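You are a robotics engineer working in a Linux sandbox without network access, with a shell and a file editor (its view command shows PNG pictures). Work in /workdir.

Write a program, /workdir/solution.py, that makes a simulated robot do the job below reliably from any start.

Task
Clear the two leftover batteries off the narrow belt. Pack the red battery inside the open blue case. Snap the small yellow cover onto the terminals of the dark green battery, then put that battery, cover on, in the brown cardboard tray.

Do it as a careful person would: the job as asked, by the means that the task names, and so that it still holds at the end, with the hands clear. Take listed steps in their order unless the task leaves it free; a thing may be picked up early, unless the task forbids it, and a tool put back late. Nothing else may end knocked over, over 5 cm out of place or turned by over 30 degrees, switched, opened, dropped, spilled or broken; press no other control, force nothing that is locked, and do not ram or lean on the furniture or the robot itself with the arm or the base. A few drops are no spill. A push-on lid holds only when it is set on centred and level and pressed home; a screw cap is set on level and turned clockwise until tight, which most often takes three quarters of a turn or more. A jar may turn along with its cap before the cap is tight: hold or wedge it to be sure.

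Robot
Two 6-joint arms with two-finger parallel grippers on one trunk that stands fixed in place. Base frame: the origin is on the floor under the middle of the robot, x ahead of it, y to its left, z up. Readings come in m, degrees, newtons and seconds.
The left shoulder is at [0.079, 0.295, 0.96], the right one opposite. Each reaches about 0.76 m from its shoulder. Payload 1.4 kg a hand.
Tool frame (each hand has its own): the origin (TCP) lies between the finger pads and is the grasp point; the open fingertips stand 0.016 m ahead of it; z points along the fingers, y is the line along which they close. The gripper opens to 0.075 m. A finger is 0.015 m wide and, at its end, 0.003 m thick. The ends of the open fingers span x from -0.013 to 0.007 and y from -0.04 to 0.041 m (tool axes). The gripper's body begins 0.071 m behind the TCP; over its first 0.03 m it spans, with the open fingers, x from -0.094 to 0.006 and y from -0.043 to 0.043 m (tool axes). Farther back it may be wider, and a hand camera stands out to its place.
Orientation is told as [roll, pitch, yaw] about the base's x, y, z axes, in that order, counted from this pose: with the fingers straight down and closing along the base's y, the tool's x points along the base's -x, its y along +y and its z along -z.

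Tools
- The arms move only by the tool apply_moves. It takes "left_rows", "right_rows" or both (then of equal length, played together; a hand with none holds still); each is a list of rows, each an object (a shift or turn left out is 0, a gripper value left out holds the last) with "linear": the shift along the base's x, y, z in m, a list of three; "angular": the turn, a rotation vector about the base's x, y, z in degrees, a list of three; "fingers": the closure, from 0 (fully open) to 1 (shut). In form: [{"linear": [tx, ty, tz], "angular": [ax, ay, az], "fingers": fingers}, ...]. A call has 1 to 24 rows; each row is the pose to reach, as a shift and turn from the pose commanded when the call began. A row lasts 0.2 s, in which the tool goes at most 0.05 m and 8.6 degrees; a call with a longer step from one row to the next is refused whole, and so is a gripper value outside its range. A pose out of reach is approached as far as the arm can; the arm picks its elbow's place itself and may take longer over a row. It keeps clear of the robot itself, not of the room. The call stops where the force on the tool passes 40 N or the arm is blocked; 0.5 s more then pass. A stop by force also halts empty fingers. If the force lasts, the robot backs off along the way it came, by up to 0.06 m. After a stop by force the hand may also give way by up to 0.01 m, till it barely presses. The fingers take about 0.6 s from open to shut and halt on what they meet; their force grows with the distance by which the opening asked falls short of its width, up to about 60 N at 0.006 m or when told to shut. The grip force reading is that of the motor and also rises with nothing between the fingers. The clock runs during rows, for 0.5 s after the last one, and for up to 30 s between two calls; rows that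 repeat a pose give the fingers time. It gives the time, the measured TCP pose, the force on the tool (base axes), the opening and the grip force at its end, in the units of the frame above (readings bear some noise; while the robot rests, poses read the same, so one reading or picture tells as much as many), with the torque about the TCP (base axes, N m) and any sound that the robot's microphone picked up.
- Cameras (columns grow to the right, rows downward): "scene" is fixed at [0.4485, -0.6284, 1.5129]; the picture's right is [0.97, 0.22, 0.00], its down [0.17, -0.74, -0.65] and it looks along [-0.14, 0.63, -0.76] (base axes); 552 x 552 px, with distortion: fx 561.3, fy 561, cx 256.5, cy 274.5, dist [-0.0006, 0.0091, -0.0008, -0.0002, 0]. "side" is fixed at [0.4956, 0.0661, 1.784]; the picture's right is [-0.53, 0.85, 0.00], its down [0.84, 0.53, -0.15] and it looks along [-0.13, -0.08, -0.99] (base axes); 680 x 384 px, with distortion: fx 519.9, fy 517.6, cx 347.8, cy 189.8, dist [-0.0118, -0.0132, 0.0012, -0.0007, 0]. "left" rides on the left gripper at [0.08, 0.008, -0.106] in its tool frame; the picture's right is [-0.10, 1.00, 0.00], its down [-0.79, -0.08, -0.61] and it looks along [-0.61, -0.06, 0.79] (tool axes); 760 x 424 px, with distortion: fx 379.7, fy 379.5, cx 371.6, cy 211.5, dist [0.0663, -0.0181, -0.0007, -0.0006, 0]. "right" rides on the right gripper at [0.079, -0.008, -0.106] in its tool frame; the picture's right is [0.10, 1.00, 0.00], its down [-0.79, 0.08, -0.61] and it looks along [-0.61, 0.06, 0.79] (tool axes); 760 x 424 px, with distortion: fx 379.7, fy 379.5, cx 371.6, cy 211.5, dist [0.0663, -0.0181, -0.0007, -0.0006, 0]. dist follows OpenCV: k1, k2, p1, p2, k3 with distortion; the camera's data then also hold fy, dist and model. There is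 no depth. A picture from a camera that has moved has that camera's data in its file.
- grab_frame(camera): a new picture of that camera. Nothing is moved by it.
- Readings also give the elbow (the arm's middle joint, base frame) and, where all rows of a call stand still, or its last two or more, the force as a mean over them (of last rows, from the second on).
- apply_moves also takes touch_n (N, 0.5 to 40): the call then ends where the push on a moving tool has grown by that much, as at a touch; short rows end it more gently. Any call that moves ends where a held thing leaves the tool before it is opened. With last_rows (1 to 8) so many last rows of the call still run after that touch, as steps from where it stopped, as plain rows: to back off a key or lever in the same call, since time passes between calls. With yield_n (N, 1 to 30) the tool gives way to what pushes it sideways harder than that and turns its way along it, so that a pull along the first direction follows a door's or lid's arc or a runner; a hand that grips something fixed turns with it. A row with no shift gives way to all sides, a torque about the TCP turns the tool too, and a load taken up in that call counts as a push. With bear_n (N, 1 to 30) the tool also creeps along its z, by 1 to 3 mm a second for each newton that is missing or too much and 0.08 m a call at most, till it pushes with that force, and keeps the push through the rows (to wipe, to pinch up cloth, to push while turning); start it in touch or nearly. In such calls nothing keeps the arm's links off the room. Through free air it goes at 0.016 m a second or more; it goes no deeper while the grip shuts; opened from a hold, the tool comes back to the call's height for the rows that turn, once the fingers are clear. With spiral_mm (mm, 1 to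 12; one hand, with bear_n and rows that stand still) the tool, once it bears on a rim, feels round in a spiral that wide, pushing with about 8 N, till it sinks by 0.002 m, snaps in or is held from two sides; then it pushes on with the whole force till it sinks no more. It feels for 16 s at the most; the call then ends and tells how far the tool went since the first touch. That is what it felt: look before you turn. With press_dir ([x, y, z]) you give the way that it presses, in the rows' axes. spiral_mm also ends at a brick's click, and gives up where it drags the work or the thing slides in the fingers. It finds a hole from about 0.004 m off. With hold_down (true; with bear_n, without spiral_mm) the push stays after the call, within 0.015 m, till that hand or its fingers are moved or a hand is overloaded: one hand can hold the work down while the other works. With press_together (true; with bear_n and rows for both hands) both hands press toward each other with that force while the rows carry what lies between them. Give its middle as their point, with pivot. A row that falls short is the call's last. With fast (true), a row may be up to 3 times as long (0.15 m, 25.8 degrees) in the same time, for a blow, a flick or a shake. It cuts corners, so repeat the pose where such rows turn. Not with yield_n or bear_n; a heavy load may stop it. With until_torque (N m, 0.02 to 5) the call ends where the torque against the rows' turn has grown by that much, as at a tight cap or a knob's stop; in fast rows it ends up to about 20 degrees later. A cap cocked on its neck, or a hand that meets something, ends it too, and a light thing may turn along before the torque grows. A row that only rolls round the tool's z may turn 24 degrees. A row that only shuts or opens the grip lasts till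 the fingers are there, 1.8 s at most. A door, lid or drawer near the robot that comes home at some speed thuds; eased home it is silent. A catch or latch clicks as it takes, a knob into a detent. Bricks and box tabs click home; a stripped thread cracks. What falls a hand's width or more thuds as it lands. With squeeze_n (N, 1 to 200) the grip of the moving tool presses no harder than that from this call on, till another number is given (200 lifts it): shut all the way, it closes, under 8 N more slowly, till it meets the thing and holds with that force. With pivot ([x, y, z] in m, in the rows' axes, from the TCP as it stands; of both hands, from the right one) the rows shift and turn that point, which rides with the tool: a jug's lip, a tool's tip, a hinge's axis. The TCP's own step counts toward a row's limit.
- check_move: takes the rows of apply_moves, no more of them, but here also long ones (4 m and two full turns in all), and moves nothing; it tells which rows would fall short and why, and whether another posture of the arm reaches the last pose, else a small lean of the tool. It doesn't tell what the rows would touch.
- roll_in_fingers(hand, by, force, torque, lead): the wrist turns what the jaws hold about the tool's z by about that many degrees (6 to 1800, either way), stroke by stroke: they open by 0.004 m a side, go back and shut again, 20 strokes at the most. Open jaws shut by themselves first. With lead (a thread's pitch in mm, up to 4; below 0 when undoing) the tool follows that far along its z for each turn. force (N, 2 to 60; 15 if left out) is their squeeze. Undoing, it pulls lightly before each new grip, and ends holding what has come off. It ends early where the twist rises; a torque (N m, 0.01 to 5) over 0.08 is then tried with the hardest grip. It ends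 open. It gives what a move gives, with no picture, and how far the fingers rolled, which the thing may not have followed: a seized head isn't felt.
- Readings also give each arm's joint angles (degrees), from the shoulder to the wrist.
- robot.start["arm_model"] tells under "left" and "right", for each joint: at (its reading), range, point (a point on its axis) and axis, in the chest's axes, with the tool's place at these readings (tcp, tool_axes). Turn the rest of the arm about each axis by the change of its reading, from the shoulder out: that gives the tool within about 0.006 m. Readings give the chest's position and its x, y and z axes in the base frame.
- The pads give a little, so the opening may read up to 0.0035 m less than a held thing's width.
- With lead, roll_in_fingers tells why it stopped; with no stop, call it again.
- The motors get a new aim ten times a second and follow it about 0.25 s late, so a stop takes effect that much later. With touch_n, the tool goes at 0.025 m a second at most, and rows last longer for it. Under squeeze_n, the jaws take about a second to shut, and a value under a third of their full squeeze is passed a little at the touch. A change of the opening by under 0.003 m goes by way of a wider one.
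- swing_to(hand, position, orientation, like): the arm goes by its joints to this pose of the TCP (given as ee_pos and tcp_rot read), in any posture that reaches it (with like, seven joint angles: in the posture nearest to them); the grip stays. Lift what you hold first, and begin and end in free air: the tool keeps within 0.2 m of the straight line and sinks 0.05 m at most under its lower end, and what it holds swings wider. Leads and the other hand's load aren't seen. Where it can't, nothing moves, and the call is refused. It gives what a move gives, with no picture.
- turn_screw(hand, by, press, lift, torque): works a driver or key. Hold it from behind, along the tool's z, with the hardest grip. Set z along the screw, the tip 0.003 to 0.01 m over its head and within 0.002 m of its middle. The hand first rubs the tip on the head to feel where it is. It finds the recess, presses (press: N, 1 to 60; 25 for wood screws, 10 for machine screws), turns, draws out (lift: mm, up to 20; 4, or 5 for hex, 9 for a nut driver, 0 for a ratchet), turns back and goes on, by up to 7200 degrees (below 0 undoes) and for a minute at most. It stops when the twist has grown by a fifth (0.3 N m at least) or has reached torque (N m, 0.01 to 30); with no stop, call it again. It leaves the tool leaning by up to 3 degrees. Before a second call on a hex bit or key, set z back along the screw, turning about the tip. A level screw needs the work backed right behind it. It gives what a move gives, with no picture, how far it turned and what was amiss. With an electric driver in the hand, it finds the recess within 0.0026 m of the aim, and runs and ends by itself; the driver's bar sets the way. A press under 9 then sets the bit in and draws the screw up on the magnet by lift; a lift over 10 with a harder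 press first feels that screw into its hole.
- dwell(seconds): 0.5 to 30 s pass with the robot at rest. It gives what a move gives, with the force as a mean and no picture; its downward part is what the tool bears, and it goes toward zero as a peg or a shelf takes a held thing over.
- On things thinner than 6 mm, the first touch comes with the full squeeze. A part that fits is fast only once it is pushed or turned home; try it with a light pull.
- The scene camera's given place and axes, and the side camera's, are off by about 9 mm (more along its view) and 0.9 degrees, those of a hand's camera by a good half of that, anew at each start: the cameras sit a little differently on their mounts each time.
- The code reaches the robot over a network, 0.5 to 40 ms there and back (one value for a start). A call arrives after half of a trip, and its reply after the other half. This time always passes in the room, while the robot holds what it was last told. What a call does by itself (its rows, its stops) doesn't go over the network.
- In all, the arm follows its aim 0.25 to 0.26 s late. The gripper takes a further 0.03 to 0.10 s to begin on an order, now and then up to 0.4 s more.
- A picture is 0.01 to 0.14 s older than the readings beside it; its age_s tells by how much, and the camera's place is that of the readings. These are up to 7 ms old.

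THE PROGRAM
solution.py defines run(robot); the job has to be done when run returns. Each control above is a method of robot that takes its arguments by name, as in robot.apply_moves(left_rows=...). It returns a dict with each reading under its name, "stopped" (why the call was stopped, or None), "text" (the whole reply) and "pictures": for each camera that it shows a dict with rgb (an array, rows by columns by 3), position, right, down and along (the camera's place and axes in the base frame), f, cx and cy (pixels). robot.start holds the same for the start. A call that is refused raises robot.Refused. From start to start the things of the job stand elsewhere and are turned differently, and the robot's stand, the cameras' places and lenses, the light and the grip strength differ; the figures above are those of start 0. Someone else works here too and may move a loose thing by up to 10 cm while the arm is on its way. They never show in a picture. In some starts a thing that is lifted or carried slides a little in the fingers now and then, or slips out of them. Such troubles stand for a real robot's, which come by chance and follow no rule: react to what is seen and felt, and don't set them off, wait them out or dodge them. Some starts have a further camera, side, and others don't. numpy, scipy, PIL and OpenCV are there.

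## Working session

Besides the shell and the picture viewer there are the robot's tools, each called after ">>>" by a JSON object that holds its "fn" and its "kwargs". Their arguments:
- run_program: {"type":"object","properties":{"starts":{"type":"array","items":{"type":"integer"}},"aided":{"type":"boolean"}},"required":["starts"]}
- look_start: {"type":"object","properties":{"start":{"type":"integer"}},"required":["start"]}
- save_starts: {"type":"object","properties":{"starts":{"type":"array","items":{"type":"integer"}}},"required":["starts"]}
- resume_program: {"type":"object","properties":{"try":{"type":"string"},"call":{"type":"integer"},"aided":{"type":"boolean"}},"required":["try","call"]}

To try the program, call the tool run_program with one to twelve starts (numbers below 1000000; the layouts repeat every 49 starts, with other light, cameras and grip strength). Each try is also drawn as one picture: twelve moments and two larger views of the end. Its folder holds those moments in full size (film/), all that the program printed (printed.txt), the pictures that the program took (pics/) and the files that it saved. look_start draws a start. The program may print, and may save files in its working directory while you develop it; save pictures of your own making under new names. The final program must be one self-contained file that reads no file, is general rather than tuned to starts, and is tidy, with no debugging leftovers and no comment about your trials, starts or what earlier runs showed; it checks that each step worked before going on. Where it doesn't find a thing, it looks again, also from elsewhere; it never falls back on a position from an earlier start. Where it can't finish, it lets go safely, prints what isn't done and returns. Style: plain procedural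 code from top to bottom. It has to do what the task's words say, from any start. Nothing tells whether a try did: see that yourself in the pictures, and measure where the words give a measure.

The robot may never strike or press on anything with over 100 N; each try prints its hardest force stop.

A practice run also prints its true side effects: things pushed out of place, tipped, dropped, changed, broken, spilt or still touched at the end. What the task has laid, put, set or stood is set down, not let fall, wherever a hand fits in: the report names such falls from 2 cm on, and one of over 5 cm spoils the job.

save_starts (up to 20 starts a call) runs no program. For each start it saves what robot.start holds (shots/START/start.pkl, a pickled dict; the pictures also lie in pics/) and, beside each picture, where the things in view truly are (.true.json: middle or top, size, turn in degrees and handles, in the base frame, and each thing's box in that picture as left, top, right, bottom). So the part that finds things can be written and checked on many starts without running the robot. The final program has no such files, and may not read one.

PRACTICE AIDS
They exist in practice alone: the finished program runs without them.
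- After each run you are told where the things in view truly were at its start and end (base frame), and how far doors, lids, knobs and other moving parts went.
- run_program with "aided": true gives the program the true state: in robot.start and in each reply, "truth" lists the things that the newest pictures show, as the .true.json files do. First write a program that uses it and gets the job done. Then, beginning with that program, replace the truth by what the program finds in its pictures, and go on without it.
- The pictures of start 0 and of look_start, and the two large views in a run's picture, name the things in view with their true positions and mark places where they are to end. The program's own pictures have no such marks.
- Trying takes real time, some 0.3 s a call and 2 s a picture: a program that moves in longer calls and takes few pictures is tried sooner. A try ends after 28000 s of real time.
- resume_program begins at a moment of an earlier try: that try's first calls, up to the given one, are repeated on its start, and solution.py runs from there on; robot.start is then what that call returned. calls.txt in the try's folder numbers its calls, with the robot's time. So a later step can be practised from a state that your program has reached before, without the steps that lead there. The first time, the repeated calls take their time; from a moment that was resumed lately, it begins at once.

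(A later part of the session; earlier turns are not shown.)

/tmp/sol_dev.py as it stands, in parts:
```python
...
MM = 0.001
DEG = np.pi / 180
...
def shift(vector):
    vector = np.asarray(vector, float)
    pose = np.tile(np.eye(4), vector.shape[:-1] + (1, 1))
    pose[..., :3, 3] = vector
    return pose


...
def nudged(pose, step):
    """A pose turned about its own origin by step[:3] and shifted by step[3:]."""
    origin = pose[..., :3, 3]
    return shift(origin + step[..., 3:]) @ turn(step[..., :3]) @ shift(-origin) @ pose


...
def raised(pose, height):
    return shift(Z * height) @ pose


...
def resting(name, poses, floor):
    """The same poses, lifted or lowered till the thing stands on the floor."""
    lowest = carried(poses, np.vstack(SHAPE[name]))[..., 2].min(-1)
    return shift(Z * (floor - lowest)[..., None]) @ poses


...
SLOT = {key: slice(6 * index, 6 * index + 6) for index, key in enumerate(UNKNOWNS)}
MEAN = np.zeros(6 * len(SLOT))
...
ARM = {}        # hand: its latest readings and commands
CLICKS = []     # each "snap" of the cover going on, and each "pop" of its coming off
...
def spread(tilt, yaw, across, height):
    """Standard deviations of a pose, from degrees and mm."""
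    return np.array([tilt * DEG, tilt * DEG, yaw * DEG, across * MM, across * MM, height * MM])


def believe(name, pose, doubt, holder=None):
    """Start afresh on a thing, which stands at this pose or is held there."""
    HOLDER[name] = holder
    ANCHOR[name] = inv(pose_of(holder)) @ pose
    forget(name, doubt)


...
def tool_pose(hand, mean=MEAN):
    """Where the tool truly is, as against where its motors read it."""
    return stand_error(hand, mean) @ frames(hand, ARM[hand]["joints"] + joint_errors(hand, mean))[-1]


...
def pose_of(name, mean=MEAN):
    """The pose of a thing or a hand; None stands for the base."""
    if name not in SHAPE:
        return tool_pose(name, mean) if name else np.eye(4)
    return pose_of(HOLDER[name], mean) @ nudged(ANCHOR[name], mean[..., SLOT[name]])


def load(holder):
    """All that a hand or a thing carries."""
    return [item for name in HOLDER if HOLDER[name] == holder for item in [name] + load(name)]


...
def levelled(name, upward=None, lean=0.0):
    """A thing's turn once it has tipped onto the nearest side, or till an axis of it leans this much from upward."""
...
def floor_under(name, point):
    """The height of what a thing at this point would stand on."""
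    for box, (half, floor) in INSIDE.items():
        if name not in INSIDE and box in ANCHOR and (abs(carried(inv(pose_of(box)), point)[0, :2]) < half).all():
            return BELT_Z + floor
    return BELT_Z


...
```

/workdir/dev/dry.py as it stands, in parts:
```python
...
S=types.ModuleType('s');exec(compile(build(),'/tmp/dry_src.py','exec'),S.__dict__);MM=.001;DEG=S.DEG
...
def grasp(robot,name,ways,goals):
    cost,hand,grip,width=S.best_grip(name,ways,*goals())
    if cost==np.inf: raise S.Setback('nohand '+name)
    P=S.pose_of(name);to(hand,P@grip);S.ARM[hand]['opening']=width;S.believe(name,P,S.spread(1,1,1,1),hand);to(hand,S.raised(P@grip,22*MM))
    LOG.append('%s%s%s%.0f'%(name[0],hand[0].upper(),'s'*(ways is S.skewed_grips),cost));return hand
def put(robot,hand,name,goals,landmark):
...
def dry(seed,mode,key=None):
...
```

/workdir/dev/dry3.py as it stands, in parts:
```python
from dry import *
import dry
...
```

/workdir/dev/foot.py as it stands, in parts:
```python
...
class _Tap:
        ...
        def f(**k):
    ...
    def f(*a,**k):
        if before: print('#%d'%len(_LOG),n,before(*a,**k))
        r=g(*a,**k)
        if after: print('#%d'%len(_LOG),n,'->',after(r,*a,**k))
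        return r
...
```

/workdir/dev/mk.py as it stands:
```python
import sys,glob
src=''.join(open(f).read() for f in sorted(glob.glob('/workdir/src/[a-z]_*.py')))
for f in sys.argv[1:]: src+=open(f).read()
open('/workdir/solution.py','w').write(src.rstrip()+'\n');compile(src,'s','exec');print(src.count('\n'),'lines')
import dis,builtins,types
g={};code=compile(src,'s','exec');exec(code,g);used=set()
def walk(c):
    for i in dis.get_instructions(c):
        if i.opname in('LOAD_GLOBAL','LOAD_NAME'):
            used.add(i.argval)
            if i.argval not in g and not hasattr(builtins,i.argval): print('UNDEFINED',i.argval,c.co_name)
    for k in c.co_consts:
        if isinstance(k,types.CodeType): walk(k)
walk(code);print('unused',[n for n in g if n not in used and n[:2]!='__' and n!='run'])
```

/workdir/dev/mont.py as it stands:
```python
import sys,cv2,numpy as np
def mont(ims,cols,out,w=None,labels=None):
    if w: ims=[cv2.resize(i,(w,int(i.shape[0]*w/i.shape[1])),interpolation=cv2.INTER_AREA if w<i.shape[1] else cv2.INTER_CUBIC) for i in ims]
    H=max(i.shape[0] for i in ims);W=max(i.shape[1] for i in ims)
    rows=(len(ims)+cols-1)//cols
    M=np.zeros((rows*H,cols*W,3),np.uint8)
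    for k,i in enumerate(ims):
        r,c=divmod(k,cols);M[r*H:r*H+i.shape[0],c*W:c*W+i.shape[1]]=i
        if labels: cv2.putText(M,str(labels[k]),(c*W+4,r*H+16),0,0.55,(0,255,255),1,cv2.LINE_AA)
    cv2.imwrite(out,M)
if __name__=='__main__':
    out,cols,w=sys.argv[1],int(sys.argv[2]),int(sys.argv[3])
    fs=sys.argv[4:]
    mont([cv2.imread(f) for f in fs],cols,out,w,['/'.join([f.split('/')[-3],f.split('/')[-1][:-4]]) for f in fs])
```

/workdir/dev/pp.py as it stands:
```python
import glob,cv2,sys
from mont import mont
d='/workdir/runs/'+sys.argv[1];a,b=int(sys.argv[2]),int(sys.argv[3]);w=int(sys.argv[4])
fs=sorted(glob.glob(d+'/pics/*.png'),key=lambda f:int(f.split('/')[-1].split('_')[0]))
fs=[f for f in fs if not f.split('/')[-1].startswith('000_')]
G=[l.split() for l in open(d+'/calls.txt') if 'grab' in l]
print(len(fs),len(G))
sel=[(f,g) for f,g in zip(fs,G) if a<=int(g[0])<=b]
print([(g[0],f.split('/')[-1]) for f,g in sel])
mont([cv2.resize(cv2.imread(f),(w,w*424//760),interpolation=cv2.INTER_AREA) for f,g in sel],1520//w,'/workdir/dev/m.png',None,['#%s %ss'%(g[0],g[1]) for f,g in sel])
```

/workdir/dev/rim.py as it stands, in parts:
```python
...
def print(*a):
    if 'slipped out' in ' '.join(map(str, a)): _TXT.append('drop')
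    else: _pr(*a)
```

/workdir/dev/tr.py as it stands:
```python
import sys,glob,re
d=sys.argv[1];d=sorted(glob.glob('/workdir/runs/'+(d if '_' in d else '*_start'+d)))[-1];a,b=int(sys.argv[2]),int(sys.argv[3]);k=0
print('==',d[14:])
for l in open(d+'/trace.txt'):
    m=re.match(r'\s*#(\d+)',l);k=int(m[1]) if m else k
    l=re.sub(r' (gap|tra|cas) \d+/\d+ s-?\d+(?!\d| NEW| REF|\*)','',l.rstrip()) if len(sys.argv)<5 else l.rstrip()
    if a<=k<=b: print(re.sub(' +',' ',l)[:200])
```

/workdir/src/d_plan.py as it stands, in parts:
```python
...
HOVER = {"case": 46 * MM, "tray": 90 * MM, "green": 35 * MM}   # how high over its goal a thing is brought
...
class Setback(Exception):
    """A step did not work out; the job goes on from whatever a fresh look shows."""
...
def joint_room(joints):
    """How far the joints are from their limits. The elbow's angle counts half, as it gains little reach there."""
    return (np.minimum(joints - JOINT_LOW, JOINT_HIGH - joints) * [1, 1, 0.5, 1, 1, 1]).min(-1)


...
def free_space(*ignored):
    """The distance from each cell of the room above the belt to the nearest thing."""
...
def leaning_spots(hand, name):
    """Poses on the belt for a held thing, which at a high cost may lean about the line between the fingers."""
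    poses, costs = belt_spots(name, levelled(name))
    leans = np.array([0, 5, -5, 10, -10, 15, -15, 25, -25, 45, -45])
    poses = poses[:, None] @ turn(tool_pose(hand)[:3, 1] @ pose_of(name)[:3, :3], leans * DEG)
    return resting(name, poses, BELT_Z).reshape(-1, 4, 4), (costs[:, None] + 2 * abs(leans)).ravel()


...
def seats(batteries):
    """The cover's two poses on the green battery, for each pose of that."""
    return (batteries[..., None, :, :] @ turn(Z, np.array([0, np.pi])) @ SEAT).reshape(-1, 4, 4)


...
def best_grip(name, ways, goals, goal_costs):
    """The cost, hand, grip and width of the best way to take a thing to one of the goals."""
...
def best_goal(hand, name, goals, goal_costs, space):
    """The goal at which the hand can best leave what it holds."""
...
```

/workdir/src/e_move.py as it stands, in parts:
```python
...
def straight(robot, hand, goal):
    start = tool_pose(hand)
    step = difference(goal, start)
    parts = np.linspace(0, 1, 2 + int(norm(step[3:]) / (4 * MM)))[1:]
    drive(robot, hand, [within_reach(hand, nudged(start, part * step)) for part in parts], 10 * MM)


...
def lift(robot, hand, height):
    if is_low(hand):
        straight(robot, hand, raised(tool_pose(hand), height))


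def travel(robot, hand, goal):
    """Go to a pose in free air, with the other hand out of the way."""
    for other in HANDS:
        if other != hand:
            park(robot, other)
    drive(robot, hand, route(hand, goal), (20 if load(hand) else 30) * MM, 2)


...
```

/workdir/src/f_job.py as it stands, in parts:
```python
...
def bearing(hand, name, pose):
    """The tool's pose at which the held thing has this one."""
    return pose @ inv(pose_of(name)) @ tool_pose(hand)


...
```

>>> {"fn": "run_program", "kwargs": {"starts": [419378,3,10,17,31,38,45], "aided": true}}

```text
start 419378: the program ran to its end; ended at 259 s after 185 calls; force stops 0; side effects: none; picture: runs/064_start419378/film.png
truly, at the start (base frame, m): block battery middle [0.489, 0.166, 0.744], turned -77.0 degrees; blue battery case top [0.531, 0.269, 0.738], turned 114.0 degrees; used battery middle [0.606, -0.014, 0.759], turned 168.0 degrees; shipping tray top [0.55, -0.242, 0.74], turned 93.0 degrees; terminal cover middle [0.52, -0.1, 0.741], turned -90.0 degrees; shipping tray middle [0.55, -0.242, 0.771], turned 93.0 degrees; battery case middle [0.531, 0.269, 0.748], turned 114.0 degrees
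truly, at the end (base frame, m): block battery middle [0.489, 0.166, 0.744], turned -77.0 degrees; blue battery case top [0.531, 0.269, 0.738], turned 114.0 degrees; used battery middle [0.548, -0.242, 0.764], turned -172.0 degrees; shipping tray top [0.55, -0.242, 0.74], turned 93.0 degrees; terminal cover middle [0.548, -0.242, 0.791], turned 9.0 degrees; battery case middle [0.531, 0.269, 0.748], turned 114.0 degrees; shipping tray middle [0.55, -0.242, 0.771], turned 93.0 degrees
truly, parts that move: infeed emergency stop slides from 0 (shut) to 6 (open) mm: 0 at the start, 0 to 0 on the way, 0 at the end; infeed start button slides from 0 (shut) to 3 (open) mm: -0 at the start, -0 to -0 on the way, -0 at the end; infeed main switch turns from 0 (shut) to 90 (open) degrees: 90 at the start, 90 to 90 on the way, 90 at the end; infeed mode selector turns from -35 (shut) to 35 (open) degrees: -35 at the start, -35 to -35 on the way, -35 at the end
#0 case {'k': 0}
#29 Setback: the left hand reaches no place for the cover
#10 survey:0 #66 survey:0 #108 cap:2 #155 cap:1 #184 green:0 | calls 185 pics 38 cpu 42

start 3: the program ran to its end; ended at 214 s after 160 calls; force stops 0; side effects: none; picture: runs/064_start3/film.png
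truly, at the start (base frame, m): block battery middle [0.54, 0.063, 0.744], turned -82.0 degrees; blue battery case top [0.589, 0.183, 0.738], turned 66.0 degrees; used battery middle [0.61, 0.006, 0.759], turned -132.0 degrees; shipping tray top [0.546, -0.372, 0.74], turned 5.0 degrees; terminal cover middle [0.52, -0.1, 0.741], turned -90.0 degrees; battery case middle [0.589, 0.183, 0.748], turned 66.0 degrees; shipping tray middle [0.546, -0.372, 0.771], turned 5.0 degrees
truly, at the end (base frame, m): block battery middle [0.54, 0.063, 0.744], turned -82.0 degrees; blue battery case top [0.589, 0.183, 0.738], turned 66.0 degrees; used battery middle [0.547, -0.372, 0.764], turned -169.0 degrees; shipping tray top [0.546, -0.372, 0.74], turned 5.0 degrees; terminal cover middle [0.547, -0.372, 0.791], turned -169.0 degrees; shipping tray middle [0.546, -0.372, 0.771], turned 5.0 degrees; battery case middle [0.589, 0.183, 0.748], turned 66.0 degrees
truly, parts that move: infeed emergency stop slides from 0 (shut) to 6 (open) mm: 0 at the start, 0 to 0 on the way, 0 at the end; infeed start button slides from 0 (shut) to 3 (open) mm: -0 at the start, -0 to -0 on the way, -0 at the end; infeed main switch turns from 0 (shut) to 90 (open) degrees: 90 at the start, 90 to 90 on the way, 90 at the end; infeed mode selector turns from -35 (shut) to 35 (open) degrees: -35 at the start, -35 to -35 on the way, -35 at the end
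#0 case {'k': 0}
#25 Setback: the right hand reaches no place for the cover
#10 survey:0 #80 cap:2 #131 cap:1 #159 green:0 | calls 160 pics 35 cpu 37

start 10: the program ran to its end; ended at 226 s after 172 calls; force stops 0; side effects: none; picture: runs/064_start10/film.png
truly, at the start (base frame, m): block battery middle [0.563, 0.017, 0.744], turned 42.0 degrees; blue battery case top [0.585, 0.279, 0.738], turned 20.0 degrees; used battery middle [0.596, -0.153, 0.759], turned -59.0 degrees; shipping tray top [0.529, -0.434, 0.74], turned -89.0 degrees; terminal cover middle [0.52, -0.15, 0.741], turned -90.0 degrees; battery case middle [0.585, 0.279, 0.748], turned 20.0 degrees; shipping tray middle [0.529, -0.434, 0.771], turned -89.0 degrees
truly, at the end (base frame, m): block battery middle [0.563, 0.017, 0.744], turned 42.0 degrees; blue battery case top [0.585, 0.279, 0.738], turned 20.0 degrees; used battery middle [0.532, -0.434, 0.764], turned -175.0 degrees; shipping tray top [0.529, -0.434, 0.74], turned -89.0 degrees; terminal cover middle [0.532, -0.434, 0.791], turned -177.0 degrees; shipping tray middle [0.529, -0.434, 0.771], turned -89.0 degrees; battery case middle [0.585, 0.279, 0.748], turned 20.0 degrees
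truly, parts that move: infeed emergency stop slides from 0 (shut) to 6 (open) mm: 0 at the start, 0 to 0 on the way, 0 at the end; infeed start button slides from 0 (shut) to 3 (open) mm: -0 at the start, -0 to -0 on the way, -0 at the end; infeed main switch turns from 0 (shut) to 90 (open) degrees: 90 at the start, 90 to 90 on the way, 90 at the end; infeed mode selector turns from -35 (shut) to 35 (open) degrees: -35 at the start, -35 to -35 on the way, -35 at the end
#0 case {'k': 1}
#27 Setback: the right hand reaches no place for the green battery
#10 survey:0 #83 cap:2 #142 cap:1 #171 green:0 | calls 172 pics 36 cpu 36

start 17: the program ran to its end; ended at 276 s after 206 calls; force stops 0; side effects: none; picture: runs/064_start17/film.png
truly, at the start (base frame, m): block battery middle [0.613, 0.078, 0.744], turned 87.0 degrees; blue battery case top [0.555, 0.287, 0.738], turned -63.0 degrees; used battery middle [0.523, 0.04, 0.759], turned -138.0 degrees; shipping tray top [0.556, -0.244, 0.74], turned 168.0 degrees; terminal cover middle [0.52, -0.05, 0.741], turned -90.0 degrees; battery case middle [0.555, 0.287, 0.748], turned -63.0 degrees; shipping tray middle [0.556, -0.244, 0.771], turned 168.0 degrees
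truly, at the end (base frame, m): block battery middle [0.556, 0.288, 0.748], turned 111.0 degrees; blue battery case top [0.555, 0.287, 0.738], turned -63.0 degrees; used battery middle [0.524, -0.239, 0.764], turned 168.0 degrees; shipping tray top [0.556, -0.244, 0.74], turned 168.0 degrees; terminal cover middle [0.525, -0.239, 0.791], turned -10.0 degrees; battery case middle [0.555, 0.287, 0.748], turned -63.0 degrees; shipping tray middle [0.556, -0.244, 0.771], turned 168.0 degrees
truly, parts that move: infeed start button slides from 0 (shut) to 3 (open) mm: -0 at the start, -0 to -0 on the way, -0 at the end; infeed mode selector turns from -35 (shut) to 35 (open) degrees: -35 at the start, -35 to -35 on the way, -35 at the end; infeed emergency stop slides from 0 (shut) to 6 (open) mm: 0 at the start, 0 to 0 on the way, 0 at the end; infeed main switch turns from 0 (shut) to 90 (open) degrees: 90 at the start, 90 to 90 on the way, 90 at the end
#0 case {'k': 2}
#27 Setback: the left hand reaches no place for the red battery
#10 survey:0 #81 red:2 #118 cap:2 #170 cap:1 #205 green:0 | calls 206 pics 42 cpu 49

start 31: the program ran to its end; ended at 183 s after 138 calls; force stops 0; side effects: none; picture: runs/064_start31/film.png
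truly, at the start (base frame, m): block battery middle [0.52, 0.006, 0.744], turned -146.0 degrees; blue battery case top [0.518, 0.28, 0.738], turned -134.0 degrees; used battery middle [0.436, 0.107, 0.759], turned 174.0 degrees; shipping tray top [0.503, -0.231, 0.74], turned 0.0 degrees; terminal cover middle [0.47, -0.1, 0.741], turned -90.0 degrees; shipping tray middle [0.503, -0.231, 0.771], turned 0.0 degrees; battery case middle [0.518, 0.28, 0.748], turned -134.0 degrees
truly, at the end (base frame, m): block battery middle [0.52, 0.006, 0.744], turned -146.0 degrees; blue battery case top [0.518, 0.28, 0.738], turned -134.0 degrees; used battery middle [0.506, -0.229, 0.764], turned -98.0 degrees; shipping tray top [0.503, -0.231, 0.74], turned 0.0 degrees; terminal cover middle [0.506, -0.229, 0.791], turned 83.0 degrees; shipping tray middle [0.503, -0.231, 0.771], turned 0.0 degrees; battery case middle [0.518, 0.28, 0.748], turned -134.0 degrees
truly, parts that move: infeed emergency stop slides from 0 (shut) to 6 (open) mm: 0 at the start, 0 to 0 on the way, 0 at the end; infeed start button slides from 0 (shut) to 3 (open) mm: -0 at the start, -0 to -0 on the way, -0 at the end; infeed main switch turns from 0 (shut) to 90 (open) degrees: 90 at the start, 90 to 90 on the way, 90 at the end; infeed mode selector turns from -35 (shut) to 35 (open) degrees: -35 at the start, -35 to -35 on the way, -35 at the end
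#0 case {'k': 0}
#24 Setback: the left hand reaches no place for the cover
#10 survey:1 #96 cap:1 #137 green:0 | calls 138 pics 28 cpu 29

start 38: the program ran to its end; ended at 226 s after 172 calls; force stops 0; side effects: none; picture: runs/064_start38/film.png
truly, at the start (base frame, m): block battery middle [0.435, 0.055, 0.744], turned 68.0 degrees; blue battery case top [0.492, 0.283, 0.738], turned -19.0 degrees; used battery middle [0.432, 0.111, 0.759], turned -35.0 degrees; shipping tray top [0.454, -0.298, 0.74], turned -162.0 degrees; terminal cover middle [0.42, -0.1, 0.741], turned -90.0 degrees; shipping tray middle [0.454, -0.298, 0.771], turned -162.0 degrees; battery case middle [0.492, 0.283, 0.748], turned -19.0 degrees; tape measure middle [0.65, 0.21, 0.768], turned -90.0 degrees
truly, at the end (base frame, m): block battery middle [0.435, 0.055, 0.744], turned 68.0 degrees; blue battery case top [0.492, 0.283, 0.738], turned -19.0 degrees; used battery middle [0.455, -0.298, 0.764], turned 17.0 degrees; shipping tray top [0.454, -0.298, 0.74], turned -162.0 degrees; terminal cover middle [0.455, -0.298, 0.791], turned 19.0 degrees; shipping tray middle [0.454, -0.298, 0.771], turned -162.0 degrees; battery case middle [0.492, 0.283, 0.748], turned -19.0 degrees; tape measure middle [0.65, 0.21, 0.768], turned -90.0 degrees
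truly, parts that move: infeed emergency stop slides from 0 (shut) to 6 (open) mm: 0 at the start, 0 to 0 on the way, 0 at the end; infeed start button slides from 0 (shut) to 3 (open) mm: -0 at the start, -0 to -0 on the way, -0 at the end; infeed main switch turns from 0 (shut) to 90 (open) degrees: 90 at the start, 90 to 90 on the way, 90 at the end; infeed mode selector turns from -35 (shut) to 35 (open) degrees: -35 at the start, -35 to -35 on the way, -35 at the end
#0 case {'k': 0}
#24 Setback: the left hand reaches no place for the cover
#10 survey:0 #103 cap:1 #135 green:1 #171 green:0 | calls 172 pics 35 cpu 37

start 45: the program ran to its end; ended at 180 s after 139 calls; force stops 0; side effects: none; picture: runs/064_start45/film.png
truly, at the start (base frame, m): block battery middle [0.532, -0.016, 0.744], turned -165.0 degrees; blue battery case top [0.484, 0.103, 0.738], turned -175.0 degrees; used battery middle [0.443, -0.022, 0.759], turned 70.0 degrees; shipping tray top [0.534, -0.38, 0.739], turned -88.0 degrees; terminal cover middle [0.47, -0.15, 0.741], turned -90.0 degrees; battery case middle [0.484, 0.103, 0.748], turned -175.0 degrees; shipping tray middle [0.534, -0.38, 0.77], turned -88.0 degrees
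truly, at the end (base frame, m): block battery middle [0.532, -0.016, 0.744], turned -165.0 degrees; blue battery case top [0.484, 0.103, 0.738], turned -175.0 degrees; used battery middle [0.535, -0.38, 0.763], turned 0.0 degrees; shipping tray top [0.534, -0.38, 0.739], turned -88.0 degrees; terminal cover middle [0.535, -0.38, 0.791], turned 179.0 degrees; shipping tray middle [0.534, -0.38, 0.77], turned -88.0 degrees; battery case middle [0.484, 0.103, 0.748], turned -175.0 degrees
truly, parts that move: infeed emergency stop slides from 0 (shut) to 6 (open) mm: 0 at the start, 0 to 0 on the way, 0 at the end; infeed start button slides from 0 (shut) to 3 (open) mm: -0 at the start, -0 to -0 on the way, -0 at the end; infeed main switch turns from 0 (shut) to 90 (open) degrees: 90 at the start, 90 to 90 on the way, 90 at the end; infeed mode selector turns from -35 (shut) to 35 (open) degrees: -35 at the start, -35 to -35 on the way, -35 at the end
#0 case {'k': 0}
#31 Setback: the right hand reaches no place for the cover
#10 survey:0 #102 cap:1 #138 green:0 | calls 139 pics 28 cpu 28
```

```bash
cd /workdir/dev; nproc; python3 tr.py 064_start419378 24 66; cat > dry2.py <<'E'
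# planner fuzz with twists in the grip, routes and recoveries
import dry
from dry import *
def check(hand,path):
    if S.joint_room(np.array(path)).min()<-2.5*DEG: raise S.Setback('far %s'%np.degrees(np.array(path)[S.joint_room(np.array(path)).argmin()]).round())
    S.ARM[hand]['joints']=S.ARM[hand]['aim']=np.array(path[-1])
S.drive=lambda robot,hand,path,*a:check(hand,path)
def grasp(robot,name,ways,goals):
    R=dry.R
    cost,hand,grip,width=S.best_grip(name,ways,*goals())
    if cost==np.inf: raise S.Setback('nohand '+name)
    P=S.pose_of(name);S.travel(None,hand,S.raised(P@grip,40*MM));S.straight(None,hand,P@grip);S.ARM[hand]['opening']=width
    tw=R.normal()*(1 if ways is S.rib_grips else 3 if name=='cover' else 5)
    S.believe(name,S.nudged(P,np.r_[S.tool_pose(hand)[:3,1]*tw*DEG,0,0,R.normal()*MM]),S.spread(1,1,1,1),hand)
    S.MEAN[S.SLOT[hand,'offset']]+=R.normal(size=6)*.3*DEG
    dry.LOG.append('%s%s%s%.0f'%(name[0],hand[0].upper(),'s'*(ways is S.skewed_grips),cost));return hand
def put(robot,hand,name,goals,landmark):
    R=dry.R
    S.lift(None,hand,22*MM)
    goal=S.best_goal(hand,name,*goals(),S.free_space(*{landmark}-set(S.INSIDE)))
    S.travel(None,hand,S.bearing(hand,name,S.raised(goal,S.HOVER[landmark] if landmark!=name else .02)));S.straight(None,hand,S.bearing(hand,name,goal))
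    S.believe(name,S.nudged(goal,S.spread(0,2.5,1.5,0)*R.normal(size=6)),S.spread(1,1,1,1))
    S.believe(name,S.resting(name,S.shift(S.pose_of(name)[:3,3])@S.levelled(name,S.Z if name=='cover' and goal[2,2]>.66 else None),S.floor_under(name,goal[:3,3])),S.spread(1,1,1,1))
    S.lift(None,hand,45*MM)
def snap_on(robot):
    goals=lambda:(S.seats(S.pose_of('green')),np.zeros(2))
    hand=grasp(robot,'cover',S.rib_grips,goals);S.lift(None,hand,22*MM);goal=S.best_goal(hand,'cover',*goals(),S.free_space('green'))
    S.travel(None,hand,S.bearing(hand,'cover',S.raised(goal,35*MM)));S.straight(None,hand,S.bearing(hand,'cover',goal));S.believe('cover',goal,S.SEAT_DOUBT,'green');S.CLICKS.append('snap');dry.LOG[-1]+='*';S.lift(None,hand,25*MM)
S.grasp,S.put,S.snap_on=grasp,put,snap_on
def guard(f):
    def g(robot,name):
        try:
            for hand in S.HANDS:
                for n in S.load(hand)[:1]: put(None,hand,n,lambda:S.leaning_spots(hand,n),n)
            f(robot,name)
        except S.Setback as e:
            dry.LOG.append('[%s]'%str(e).replace('hand reaches no place for the','noplace'))
            if dry.LOG[-3:]==[dry.LOG[-1]]*3: raise
    return g
S.cap,S.deliver=guard(S.cap),guard(S.deliver)
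mode=sys.argv[3] if len(sys.argv)>3 else '';n=[]
for seed in range(int(sys.argv[1]),int(sys.argv[2])):
    key,ok,log=dry(seed,mode) if callable(dry) else dry.dry(seed,mode);n.append(len(log))
    if not ok or any(l[0]=='[' for l in log): print(seed,key,ok,*log[:16],flush=True)
print('moves',np.bincount(n))
E
sed -i 's/^from dry import \*/from dry import S,np,MM,DEG,sys/' dry2.py; time OMP_NUM_THREADS=1 timeout 500 python3 dry2.py 0 6
```

```text
2
== 064_start419378
#24 lower_to -> [ 0.4 -0.3 0.9] tilt 0.5 lag 1.2 Fz 2.1
 #25 l [ 0.2 -0.1 0.4] cov colour
#27 grasp -> opening 12.7
 #29 l [0. 0. 0.] LOOSE cov colour
Setback: the left hand reaches no place for the cover
 #34 l [ 0.6 0.2 -0.2] LOOSE cov colour
#34 best_goal -> (0.575 0.090 0.755 h-0 t40)
 #36 l [ 3.7 -1.8 -0.3] gre 71/100 s11 cov 78/62 s13 red colour
#36 best_goal -> (0.574 0.092 0.753 h-1 t42)
#42 lower_to -> [-0.7 1.2 -1.8] tilt 4.0 lag 0.8 Fz 1.3
 #43 l [ 0.7 -0.4 -0.3] gre 73/100 s3 cov 62/62 s1 red 52/31 s0
#44 lower_to -> [-0.6 1.1 0.8] tilt 4.6 lag 0.8 Fz 0.8
#51 touch_down -> [1. 0.3 0.8] tilt 4.1 lag 1.6 Fz 5.0
 #55 l [-0.4 0.9 -0. ] LOOSE gre 79/100 s3 cov 78/100 s32 REFUSED
 #58 r [-2.5 -4.1 5.5] cas 90/67 s0 NEW gap 88/30 s0 NEW gre 82/100 s1 NEW red 82/100 s0 NEW
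 #60 r [-1.7 12.7 -3.5] tra 89/69 s4 NEW gre 60/100 s4
 #64 l [-2.4 3.1 1.2] gre 82/100 s2 red 80/88 s1
 #66 l [ 1.7 -3.5 -2.3] gre 70/100 s4 cov 77/100 s1 NEW red 64/100 s0
#66 survey -> upsets 0
#66 best_grip -> green 7.8 right w17 (0.611 -0.015 0.770 h-11 t45)
#66 best_grip -> green 7.8 right w17 (0.611 -0.015 0.770 h-11 t45)
moves [0 0 0 4 2]
real	0m57.236s
user	0m51.583s
sys	0m5.540s
```

```bash
cd /workdir/dev; (OMP_NUM_THREADS=1 timeout 1500 python3 dry2.py 6 130 > /tmp/f1.txt 2>&1 &) ; OMP_NUM_THREADS=1 timeout 1500 python3 dry2.py 200 270 t > /tmp/f2.txt 2>&1; sleep 20; cat /tmp/f1.txt /tmp/f2.txt
```

```text
Still running in the background as job /tmp/bash_jobs.1000/250f7fa0f660 (pid 18505).
```

```bash
sleep 100; cat /tmp/f1.txt; echo; cat /tmp/f2.txt; pgrep -f dry2
```

```text
8 8 True rL9 cL4* gL9 [the left noplace green battery] gL9 gR3
95 211 True rL8 cL4* gL8 [the left noplace green battery] gL8 gR2
113 15 True rL7 [the left noplace red battery] rL6 gL6 cR2* gR1
128 32 True rL7 cL2* gL5 [the left noplace green battery] gL5
moves [ 0  0  0 70 47  3  4]

229 35 False rL10 SETBACK the left hand reaches no place for the red battery
238 64 True rL6 [the left noplace red battery] rL6 cR17 [the right noplace cover] cR16 cR8 gL5 cR2* gR1
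moves [ 0  0  1 12 24 18  7  4  2  1  1]
```

```bash
cd /workdir/dev; python3 mk.py; cd ..; awk 'length>120' solution.py | wc -l; cp solution.py solution_final6.py; cp -r src src_backup13; diff solution_final5.py solution_final6.py; python3 - <<'E'
import glob,random
used={int(d.split('start')[1]) for d in glob.glob('/workdir/runs/*_start*')}|{int(d.split('/')[-1]) for d in glob.glob('/workdir/shots/*') if d.split('/')[-1].isdigit()}
r=random.SystemRandom();out=[];lay=list(range(49));r.shuffle(lay)
for l in lay[:48]:
    while True:
        s=r.randrange(100,20000)*49+l
        if s not in used: out.append(s);break
for i in range(0,48,12): print(out[i:i+12])
E
```

```text
1575 lines
unused []
0
1001a1002,1009
> def leaning_spots(hand, name):
>     """Poses on the belt for a held thing, which at a high cost may lean about the line between the fingers."""
>     poses, costs = belt_spots(name, levelled(name))
>     leans = np.array([0, 5, -5, 10, -10, 15, -15, 25, -25, 45, -45])
>     poses = poses[:, None] @ turn(tool_pose(hand)[:3, 1] @ pose_of(name)[:3, :3], leans * DEG)
>     return resting(name, poses, BELT_Z).reshape(-1, 4, 4), (costs[:, None] + 2 * abs(leans)).ravel()
> 
> 
1147a1156,1159
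> def is_low(hand):
>     return tool_pose(hand)[2, 3] < BELT_Z + 0.11
> 
> 
1149c1161,1162
<     straight(robot, hand, raised(tool_pose(hand), height))
---
>     if is_low(hand):
>         straight(robot, hand, raised(tool_pose(hand), height))
1374c1387
<         find(robot, landmark)
---
>         find(robot, *{landmark} - {name})
1503c1516
<         if tool_pose(hand)[2, 3] < BELT_Z + 0.11:
---
>         if is_low(hand):
1509c1522,1524
<             put(robot, hand, name, lambda: belt_spots(name, levelled(name)), name)
---
>             put(robot, hand, name, lambda: leaning_spots(hand, name), name)
>             if norm(difference(levelled(name), pose_of(name))[:3]) > 3 * DEG:
>                 FOUND.discard(name)
[74295, 841776, 482932, 237787, 790365, 76256, 969562, 894834, 94725, 634441, 296637, 278802]
[284036, 56727, 141839, 832574, 866277, 825252, 53472, 395318, 438770, 167504, 708489, 684849]
[438746, 171425, 524572, 788951, 735266, 967181, 324345, 497465, 859037, 71347, 212484, 153967]
[109404, 760643, 625198, 513573, 170517, 609983, 707708, 835086, 682550, 127769, 377036, 100688]
```

>>> {"fn": "run_program", "kwargs": {"starts": [74295,841776,482932,237787,790365,76256,969562,894834,94725,634441,296637,278802]}}

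```text
start 74295: the program ran to its end; ended at 191 s after 154 calls; force stops 0; side effects: none; picture: runs/065_start74295/film.png
truly, at the start (base frame, m): block battery middle [0.534, 0.175, 0.744], turned 97.0 degrees; blue battery case top [0.53, 0.314, 0.738], turned -115.0 degrees; used battery middle [0.577, -0.105, 0.759], turned -4.0 degrees; shipping tray top [0.542, -0.249, 0.74], turned -2.0 degrees; terminal cover middle [0.52, -0.1, 0.741], turned -90.0 degrees; battery case middle [0.53, 0.314, 0.748], turned -115.0 degrees; shipping tray middle [0.542, -0.249, 0.771], turned -2.0 degrees
truly, at the end (base frame, m): block battery middle [0.529, 0.316, 0.748], turned 153.0 degrees; blue battery case top [0.53, 0.314, 0.738], turned -115.0 degrees; used battery middle [0.54, -0.25, 0.764], turned -4.0 degrees; shipping tray top [0.542, -0.249, 0.74], turned -2.0 degrees; terminal cover middle [0.54, -0.25, 0.791], turned 177.0 degrees; battery case middle [0.53, 0.314, 0.748], turned -115.0 degrees; shipping tray middle [0.542, -0.249, 0.771], turned -2.0 degrees
truly, parts that move: infeed mode selector turns from -35 (shut) to 35 (open) degrees: -35 at the start, -35 to -35 on the way, -35 at the end; infeed start button slides from 0 (shut) to 3 (open) mm: -0 at the start, -0 to -0 on the way, -0 at the end; infeed emergency stop slides from 0 (shut) to 6 (open) mm: 0 at the start, 0 to 0 on the way, 0 at the end; infeed main switch turns from 0 (shut) to 90 (open) degrees: 90 at the start, 90 to 90 on the way, 90 at the end

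start 841776: the program ran to its end; ended at 199 s after 161 calls; force stops 0; side effects: none; picture: runs/065_start841776/film.png
truly, at the start (base frame, m): block battery middle [0.523, 0.174, 0.744], turned -133.0 degrees; blue battery case top [0.51, 0.321, 0.738], turned 57.0 degrees; used battery middle [0.578, 0.089, 0.759], turned -91.0 degrees; shipping tray top [0.497, -0.229, 0.74], turned -105.0 degrees; terminal cover middle [0.47, -0.05, 0.741], turned -90.0 degrees; shipping tray middle [0.497, -0.229, 0.771], turned -105.0 degrees; battery case middle [0.51, 0.321, 0.748], turned 57.0 degrees
truly, at the end (base frame, m): block battery middle [0.51, 0.322, 0.748], turned 146.0 degrees; blue battery case top [0.51, 0.321, 0.738], turned 57.0 degrees; used battery middle [0.501, -0.228, 0.764], turned 166.0 degrees; shipping tray top [0.497, -0.229, 0.74], turned -105.0 degrees; terminal cover middle [0.501, -0.228, 0.791], turned -12.0 degrees; battery case middle [0.51, 0.321, 0.748], turned 57.0 degrees; shipping tray middle [0.497, -0.229, 0.771], turned -105.0 degrees
truly, parts that move: infeed mode selector turns from -35 (shut) to 35 (open) degrees: -35 at the start, -35 to -35 on the way, -35 at the end; infeed start button slides from 0 (shut) to 3 (open) mm: -0 at the start, -0 to -0 on the way, -0 at the end; infeed emergency stop slides from 0 (shut) to 6 (open) mm: 0 at the start, 0 to 0 on the way, 0 at the end

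start 482932: the program ran to its end; ended at 202 s after 162 calls; force stops 0; side effects: none; picture: runs/065_start482932/film.png
truly, at the start (base frame, m): block battery middle [0.559, 0.142, 0.744], turned 72.0 degrees; blue battery case top [0.584, 0.243, 0.738], turned 150.0 degrees; used battery middle [0.561, -0.011, 0.759], turned 129.0 degrees; shipping tray top [0.563, -0.234, 0.74], turned 3.0 degrees; terminal cover middle [0.52, -0.1, 0.741], turned -90.0 degrees; shipping tray middle [0.563, -0.234, 0.771], turned 3.0 degrees
truly, at the end (base frame, m): block battery middle [0.57, 0.253, 0.748], turned 147.0 degrees; blue battery case top [0.584, 0.243, 0.738], turned 150.0 degrees; used battery middle [0.562, -0.235, 0.764], turned -179.0 degrees; shipping tray top [0.563, -0.234, 0.74], turned 3.0 degrees; terminal cover middle [0.562, -0.235, 0.791], turned 2.0 degrees; shipping tray middle [0.563, -0.234, 0.771], turned 3.0 degrees; battery case middle [0.584, 0.243, 0.748], turned 150.0 degrees
truly, parts that move: infeed mode selector turns from -35 (shut) to 35 (open) degrees: -35 at the start, -35 to -35 on the way, -35 at the end; infeed start button slides from 0 (shut) to 3 (open) mm: -0 at the start, -0 to -0 on the way, -0 at the end; infeed emergency stop slides from 0 (shut) to 6 (open) mm: 0 at the start, 0 to 0 on the way, 0 at the end; infeed main switch turns from 0 (shut) to 90 (open) degrees: 90 at the start, 90 to 90 on the way, 90 at the end

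start 237787: the program ran to its end; ended at 194 s after 156 calls; force stops 0; side effects: none; picture: runs/065_start237787/film.png
truly, at the start (base frame, m): block battery middle [0.439, 0.158, 0.744], turned -100.0 degrees; blue battery case top [0.556, 0.328, 0.738], turned -98.0 degrees; used battery middle [0.549, 0.027, 0.759], turned -53.0 degrees; shipping tray top [0.51, -0.272, 0.74], turned -164.0 degrees; terminal cover middle [0.47, -0.1, 0.741], turned -90.0 degrees; shipping tray middle [0.51, -0.272, 0.771], turned -164.0 degrees; battery case middle [0.556, 0.328, 0.748], turned -98.0 degrees
truly, at the end (base frame, m): block battery middle [0.554, 0.328, 0.748], turned -12.0 degrees; blue battery case top [0.556, 0.328, 0.738], turned -98.0 degrees; used battery middle [0.514, -0.272, 0.764], turned 9.0 degrees; shipping tray top [0.51, -0.272, 0.74], turned -164.0 degrees; terminal cover middle [0.514, -0.272, 0.791], turned 10.0 degrees; shipping tray middle [0.51, -0.272, 0.771], turned -164.0 degrees; battery case middle [0.556, 0.328, 0.748], turned -98.0 degrees
truly, parts that move: infeed mode selector turns from -35 (shut) to 35 (open) degrees: -35 at the start, -35 to -35 on the way, -35 at the end; infeed start button slides from 0 (shut) to 3 (open) mm: -0 at the start, -0 to -0 on the way, -0 at the end

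start 790365: the program ran to its end; ended at 160 s after 125 calls; force stops 0; side effects: none; picture: runs/065_start790365/film.png
truly, at the start (base frame, m): block battery middle [0.519, -0.026, 0.744], turned -77.0 degrees; blue battery case top [0.47, 0.278, 0.739], turned -47.0 degrees; used battery middle [0.465, 0.065, 0.759], turned 83.0 degrees; shipping tray top [0.506, -0.425, 0.739], turned -85.0 degrees; terminal cover middle [0.47, -0.15, 0.741], turned -90.0 degrees; battery case middle [0.47, 0.278, 0.749], turned -47.0 degrees; shipping tray middle [0.506, -0.425, 0.77], turned -85.0 degrees
truly, at the end (base frame, m): block battery middle [0.472, 0.277, 0.748], turned 38.0 degrees; blue battery case top [0.47, 0.278, 0.739], turned -46.0 degrees; used battery middle [0.505, -0.426, 0.764], turned 19.0 degrees; shipping tray top [0.506, -0.425, 0.739], turned -85.0 degrees; terminal cover middle [0.506, -0.426, 0.791], turned -160.0 degrees; battery case middle [0.47, 0.278, 0.749], turned -46.0 degrees; shipping tray middle [0.506, -0.425, 0.77], turned -85.0 degrees
truly, parts that move: infeed start button slides from 0 (shut) to 3 (open) mm: -0 at the start, -0 to -0 on the way, -0 at the end; infeed mode selector turns from -35 (shut) to 35 (open) degrees: -35 at the start, -35 to -35 on the way, -35 at the end; infeed emergency stop slides from 0 (shut) to 6 (open) mm: 0 at the start, 0 to 0 on the way, 0 at the end; infeed main switch turns from 0 (shut) to 90 (open) degrees: 90 at the start, 90 to 90 on the way, 90 at the end

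start 76256: the program ran to its end; ended at 153 s after 121 calls; force stops 0; side effects: none; picture: runs/065_start76256/film.png
truly, at the start (base frame, m): block battery middle [0.455, 0.011, 0.744], turned 85.0 degrees; blue battery case top [0.504, 0.301, 0.738], turned 42.0 degrees; used battery middle [0.517, -0.021, 0.759], turned 159.0 degrees; shipping tray top [0.503, -0.262, 0.74], turned 0.0 degrees; terminal cover middle [0.47, -0.1, 0.741], turned -90.0 degrees; shipping tray middle [0.503, -0.262, 0.771], turned 0.0 degrees; battery case middle [0.504, 0.301, 0.748], turned 42.0 degrees
truly, at the end (base frame, m): block battery middle [0.505, 0.302, 0.748], turned 124.0 degrees; blue battery case top [0.504, 0.301, 0.738], turned 42.0 degrees; used battery middle [0.506, -0.262, 0.764], turned 175.0 degrees; shipping tray top [0.503, -0.262, 0.74], turned 0.0 degrees; terminal cover middle [0.506, -0.262, 0.791], turned 174.0 degrees; shipping tray middle [0.503, -0.262, 0.771], turned 0.0 degrees; battery case middle [0.504, 0.301, 0.748], turned 42.0 degrees
truly, parts that move: infeed start button slides from 0 (shut) to 3 (open) mm: -0 at the start, -0 to -0 on the way, -0 at the end; infeed mode selector turns from -35 (shut) to 35 (open) degrees: -35 at the start, -35 to -35 on the way, -35 at the end; infeed emergency stop slides from 0 (shut) to 6 (open) mm: 0 at the start, 0 to 0 on the way, 0 at the end; infeed main switch turns from 0 (shut) to 90 (open) degrees: 90 at the start, 90 to 90 on the way, 90 at the end

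start 969562: the program ran to its end; ended at 407 s after 289 calls; force stops 0; side effects: none; picture: runs/065_start969562/film.png
truly, at the start (base frame, m): block battery middle [0.52, 0.158, 0.744], turned -2.0 degrees; blue battery case top [0.512, 0.285, 0.738], turned 18.0 degrees; used battery middle [0.538, -0.042, 0.759], turned -163.0 degrees; shipping tray top [0.503, -0.412, 0.74], turned -84.0 degrees; terminal cover middle [0.47, -0.15, 0.741], turned -90.0 degrees; battery case middle [0.512, 0.285, 0.748], turned 18.0 degrees; shipping tray middle [0.503, -0.412, 0.771], turned -84.0 degrees
truly, at the end (base frame, m): block battery middle [0.51, 0.297, 0.748], turned 101.0 degrees; blue battery case top [0.509, 0.298, 0.738], turned 14.0 degrees; used battery middle [0.505, -0.413, 0.764], turned -180.0 degrees; shipping tray top [0.503, -0.412, 0.74], turned -84.0 degrees; terminal cover middle [0.505, -0.413, 0.791], turned -179.0 degrees; shipping tray middle [0.503, -0.412, 0.771], turned -84.0 degrees; battery case middle [0.509, 0.298, 0.748], turned 14.0 degrees
truly, parts that move: infeed mode selector turns from -35 (shut) to 35 (open) degrees: -35 at the start, -35 to -35 on the way, -35 at the end; infeed start button slides from 0 (shut) to 3 (open) mm: -0 at the start, -0 to -0 on the way, -0 at the end; infeed emergency stop slides from 0 (shut) to 6 (open) mm: 0 at the start, 0 to 0 on the way, 0 at the end; infeed main switch turns from 0 (shut) to 90 (open) degrees: 90 at the start, 90 to 90 on the way, 90 at the end
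Setback: stopped in row 12 (left hand): the held thing left the tool; the commanded pose is now the measured one
Setback: the red battery lies on another side than it seemed to
Setback: the red battery lies on another side than it seemed to
Setback: the red battery is not where it was

start 894834: the program ran to its end; ended at 159 s after 128 calls; force stops 0; side effects: none; picture: runs/065_start894834/film.png
truly, at the start (base frame, m): block battery middle [0.532, -0.016, 0.744], turned -165.0 degrees; blue battery case top [0.484, 0.103, 0.738], turned -175.0 degrees; used battery middle [0.443, -0.022, 0.759], turned 70.0 degrees; shipping tray top [0.534, -0.38, 0.739], turned -88.0 degrees; terminal cover middle [0.47, -0.15, 0.741], turned -90.0 degrees; battery case middle [0.484, 0.103, 0.748], turned -175.0 degrees; shipping tray middle [0.534, -0.38, 0.77], turned -88.0 degrees
truly, at the end (base frame, m): block battery middle [0.486, 0.104, 0.748], turned 102.0 degrees; blue battery case top [0.484, 0.103, 0.738], turned -175.0 degrees; used battery middle [0.537, -0.389, 0.763], turned -75.0 degrees; shipping tray top [0.534, -0.38, 0.739], turned -88.0 degrees; terminal cover middle [0.537, -0.389, 0.791], turned 104.0 degrees; shipping tray middle [0.534, -0.38, 0.77], turned -88.0 degrees; battery case middle [0.484, 0.103, 0.748], turned -175.0 degrees
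truly, parts that move: infeed start button slides from 0 (shut) to 3 (open) mm: -0 at the start, -0 to -0 on the way, -0 at the end; infeed mode selector turns from -35 (shut) to 35 (open) degrees: -35 at the start, -35 to -35 on the way, -35 at the end; infeed emergency stop slides from 0 (shut) to 6 (open) mm: 0 at the start, 0 to 0 on the way, 0 at the end; infeed main switch turns from 0 (shut) to 90 (open) degrees: 90 at the start, 90 to 90 on the way, 90 at the end

start 94725: the program ran to its end; ended at 204 s after 164 calls; force stops 0; side effects: none; picture: runs/065_start94725/film.png
truly, at the start (base frame, m): block battery middle [0.61, 0.025, 0.744], turned -177.0 degrees; blue battery case top [0.562, 0.266, 0.738], turned -139.0 degrees; used battery middle [0.578, 0.098, 0.759], turned -29.0 degrees; shipping tray top [0.58, -0.396, 0.739], turned -96.0 degrees; terminal cover middle [0.52, -0.1, 0.741], turned -90.0 degrees
truly, at the end (base frame, m): block battery middle [0.554, 0.251, 0.748], turned 124.0 degrees; blue battery case top [0.562, 0.266, 0.738], turned -139.0 degrees; used battery middle [0.581, -0.395, 0.763], turned -29.0 degrees; shipping tray top [0.58, -0.396, 0.739], turned -96.0 degrees; terminal cover middle [0.581, -0.395, 0.791], turned 152.0 degrees; shipping tray middle [0.58, -0.396, 0.77], turned -96.0 degrees; battery case middle [0.562, 0.266, 0.748], turned -139.0 degrees
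truly, parts that move: infeed mode selector turns from -35 (shut) to 35 (open) degrees: -35 at the start, -35 to -35 on the way, -35 at the end

start 634441: the program ran to its end; ended at 206 s after 166 calls; force stops 0; side effects: none; picture: runs/065_start634441/film.png
truly, at the start (base frame, m): block battery middle [0.435, 0.055, 0.744], turned 68.0 degrees; blue battery case top [0.492, 0.283, 0.738], turned -19.0 degrees; used battery middle [0.432, 0.111, 0.759], turned -35.0 degrees; shipping tray top [0.454, -0.298, 0.74], turned -162.0 degrees; terminal cover middle [0.42, -0.1, 0.741], turned -90.0 degrees; shipping tray middle [0.454, -0.298, 0.771], turned -162.0 degrees; battery case middle [0.492, 0.283, 0.748], turned -19.0 degrees; tape measure middle [0.65, 0.21, 0.768], turned -90.0 degrees
truly, at the end (base frame, m): block battery middle [0.49, 0.284, 0.748], turned -108.0 degrees; blue battery case top [0.492, 0.283, 0.738], turned -19.0 degrees; used battery middle [0.454, -0.298, 0.764], turned 16.0 degrees; shipping tray top [0.454, -0.298, 0.74], turned -162.0 degrees; terminal cover middle [0.454, -0.298, 0.791], turned 17.0 degrees; shipping tray middle [0.454, -0.298, 0.771], turned -162.0 degrees; battery case middle [0.492, 0.283, 0.748], turned -19.0 degrees; tape measure middle [0.65, 0.21, 0.768], turned -90.0 degrees
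truly, parts that move: infeed mode selector turns from -35 (shut) to 35 (open) degrees: -35 at the start, -35 to -35 on the way, -35 at the end; infeed start button slides from 0 (shut) to 3 (open) mm: -0 at the start, -0 to -0 on the way, -0 at the end; infeed emergency stop slides from 0 (shut) to 6 (open) mm: 0 at the start, 0 to 0 on the way, 0 at the end; infeed main switch turns from 0 (shut) to 90 (open) degrees: 90 at the start, 90 to 90 on the way, 90 at the end

start 296637: the program ran to its end; ended at 149 s after 120 calls; force stops 0; side effects: none; picture: runs/065_start296637/film.png
truly, at the start (base frame, m): block battery middle [0.524, -0.002, 0.744], turned -39.0 degrees; blue battery case top [0.489, 0.295, 0.738], turned -28.0 degrees; used battery middle [0.52, -0.089, 0.759], turned 60.0 degrees; shipping tray top [0.518, -0.328, 0.74], turned -175.0 degrees; terminal cover middle [0.47, -0.1, 0.741], turned -90.0 degrees; battery case middle [0.489, 0.295, 0.748], turned -28.0 degrees; shipping tray middle [0.518, -0.328, 0.771], turned -175.0 degrees
truly, at the end (base frame, m): block battery middle [0.49, 0.294, 0.748], turned 71.0 degrees; blue battery case top [0.489, 0.295, 0.738], turned -28.0 degrees; used battery middle [0.514, -0.329, 0.764], turned 10.0 degrees; shipping tray top [0.518, -0.328, 0.74], turned -175.0 degrees; terminal cover middle [0.514, -0.329, 0.791], turned -169.0 degrees; battery case middle [0.489, 0.295, 0.748], turned -28.0 degrees; shipping tray middle [0.518, -0.328, 0.771], turned -175.0 degrees
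truly, parts that move: infeed start button slides from 0 (shut) to 3 (open) mm: -0 at the start, -0 to -0 on the way, -0 at the end; infeed mode selector turns from -35 (shut) to 35 (open) degrees: -35 at the start, -35 to -35 on the way, -35 at the end; infeed emergency stop slides from 0 (shut) to 6 (open) mm: 0 at the start, 0 to 0 on the way, 0 at the end; infeed main switch turns from 0 (shut) to 90 (open) degrees: 90 at the start, 90 to 90 on the way, 90 at the end

start 278802: the program ran to its end; ended at 182 s after 138 calls; force stops 0; side effects: none; picture: runs/065_start278802/film.png
truly, at the start (base frame, m): block battery middle [0.512, 0.026, 0.744], turned 70.0 degrees; blue battery case top [0.436, 0.318, 0.739], turned -161.0 degrees; used battery middle [0.447, 0.047, 0.759], turned 88.0 degrees; shipping tray top [0.455, -0.249, 0.74], turned 105.0 degrees; terminal cover middle [0.42, -0.1, 0.741], turned -90.0 degrees; shipping tray middle [0.455, -0.249, 0.771], turned 105.0 degrees; battery case middle [0.436, 0.318, 0.749], turned -161.0 degrees
truly, at the end (base frame, m): block battery middle [0.449, 0.322, 0.748], turned 24.0 degrees; blue battery case top [0.436, 0.318, 0.739], turned -161.0 degrees; used battery middle [0.458, -0.248, 0.764], turned 13.0 degrees; shipping tray top [0.455, -0.249, 0.74], turned 105.0 degrees; terminal cover middle [0.458, -0.248, 0.791], turned -166.0 degrees; battery case middle [0.436, 0.318, 0.749], turned -161.0 degrees; shipping tray middle [0.455, -0.249, 0.771], turned 105.0 degrees; tape measure middle [0.65, 0.228, 0.768], turned -90.0 degrees
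truly, parts that move: infeed start button slides from 0 (shut) to 3 (open) mm: -0 at the start, -0 to -0 on the way, -0 at the end; infeed mode selector turns from -35 (shut) to 35 (open) degrees: -35 at the start, -35 to -35 on the way, -35 at the end; infeed emergency stop slides from 0 (shut) to 6 (open) mm: 0 at the start, 0 to 0 on the way, 0 at the end; infeed main switch turns from 0 (shut) to 90 (open) degrees: 90 at the start, 90 to 90 on the way, 90 at the end
Setback: the cover is not where it was
```

```bash
cd /workdir/dev; python3 pp.py 065_start969562 10 185 253 | cut -c1-200
```

```text
68 68
[('10', '013_left.png'), ('12', '015_left.png'), ('16', '020_left.png'), ('22', '027_left.png'), ('26', '032_left.png'), ('35', '043_left.png'), ('37', '045_left.png'), ('39', '048_left.png'), ('41', 
```

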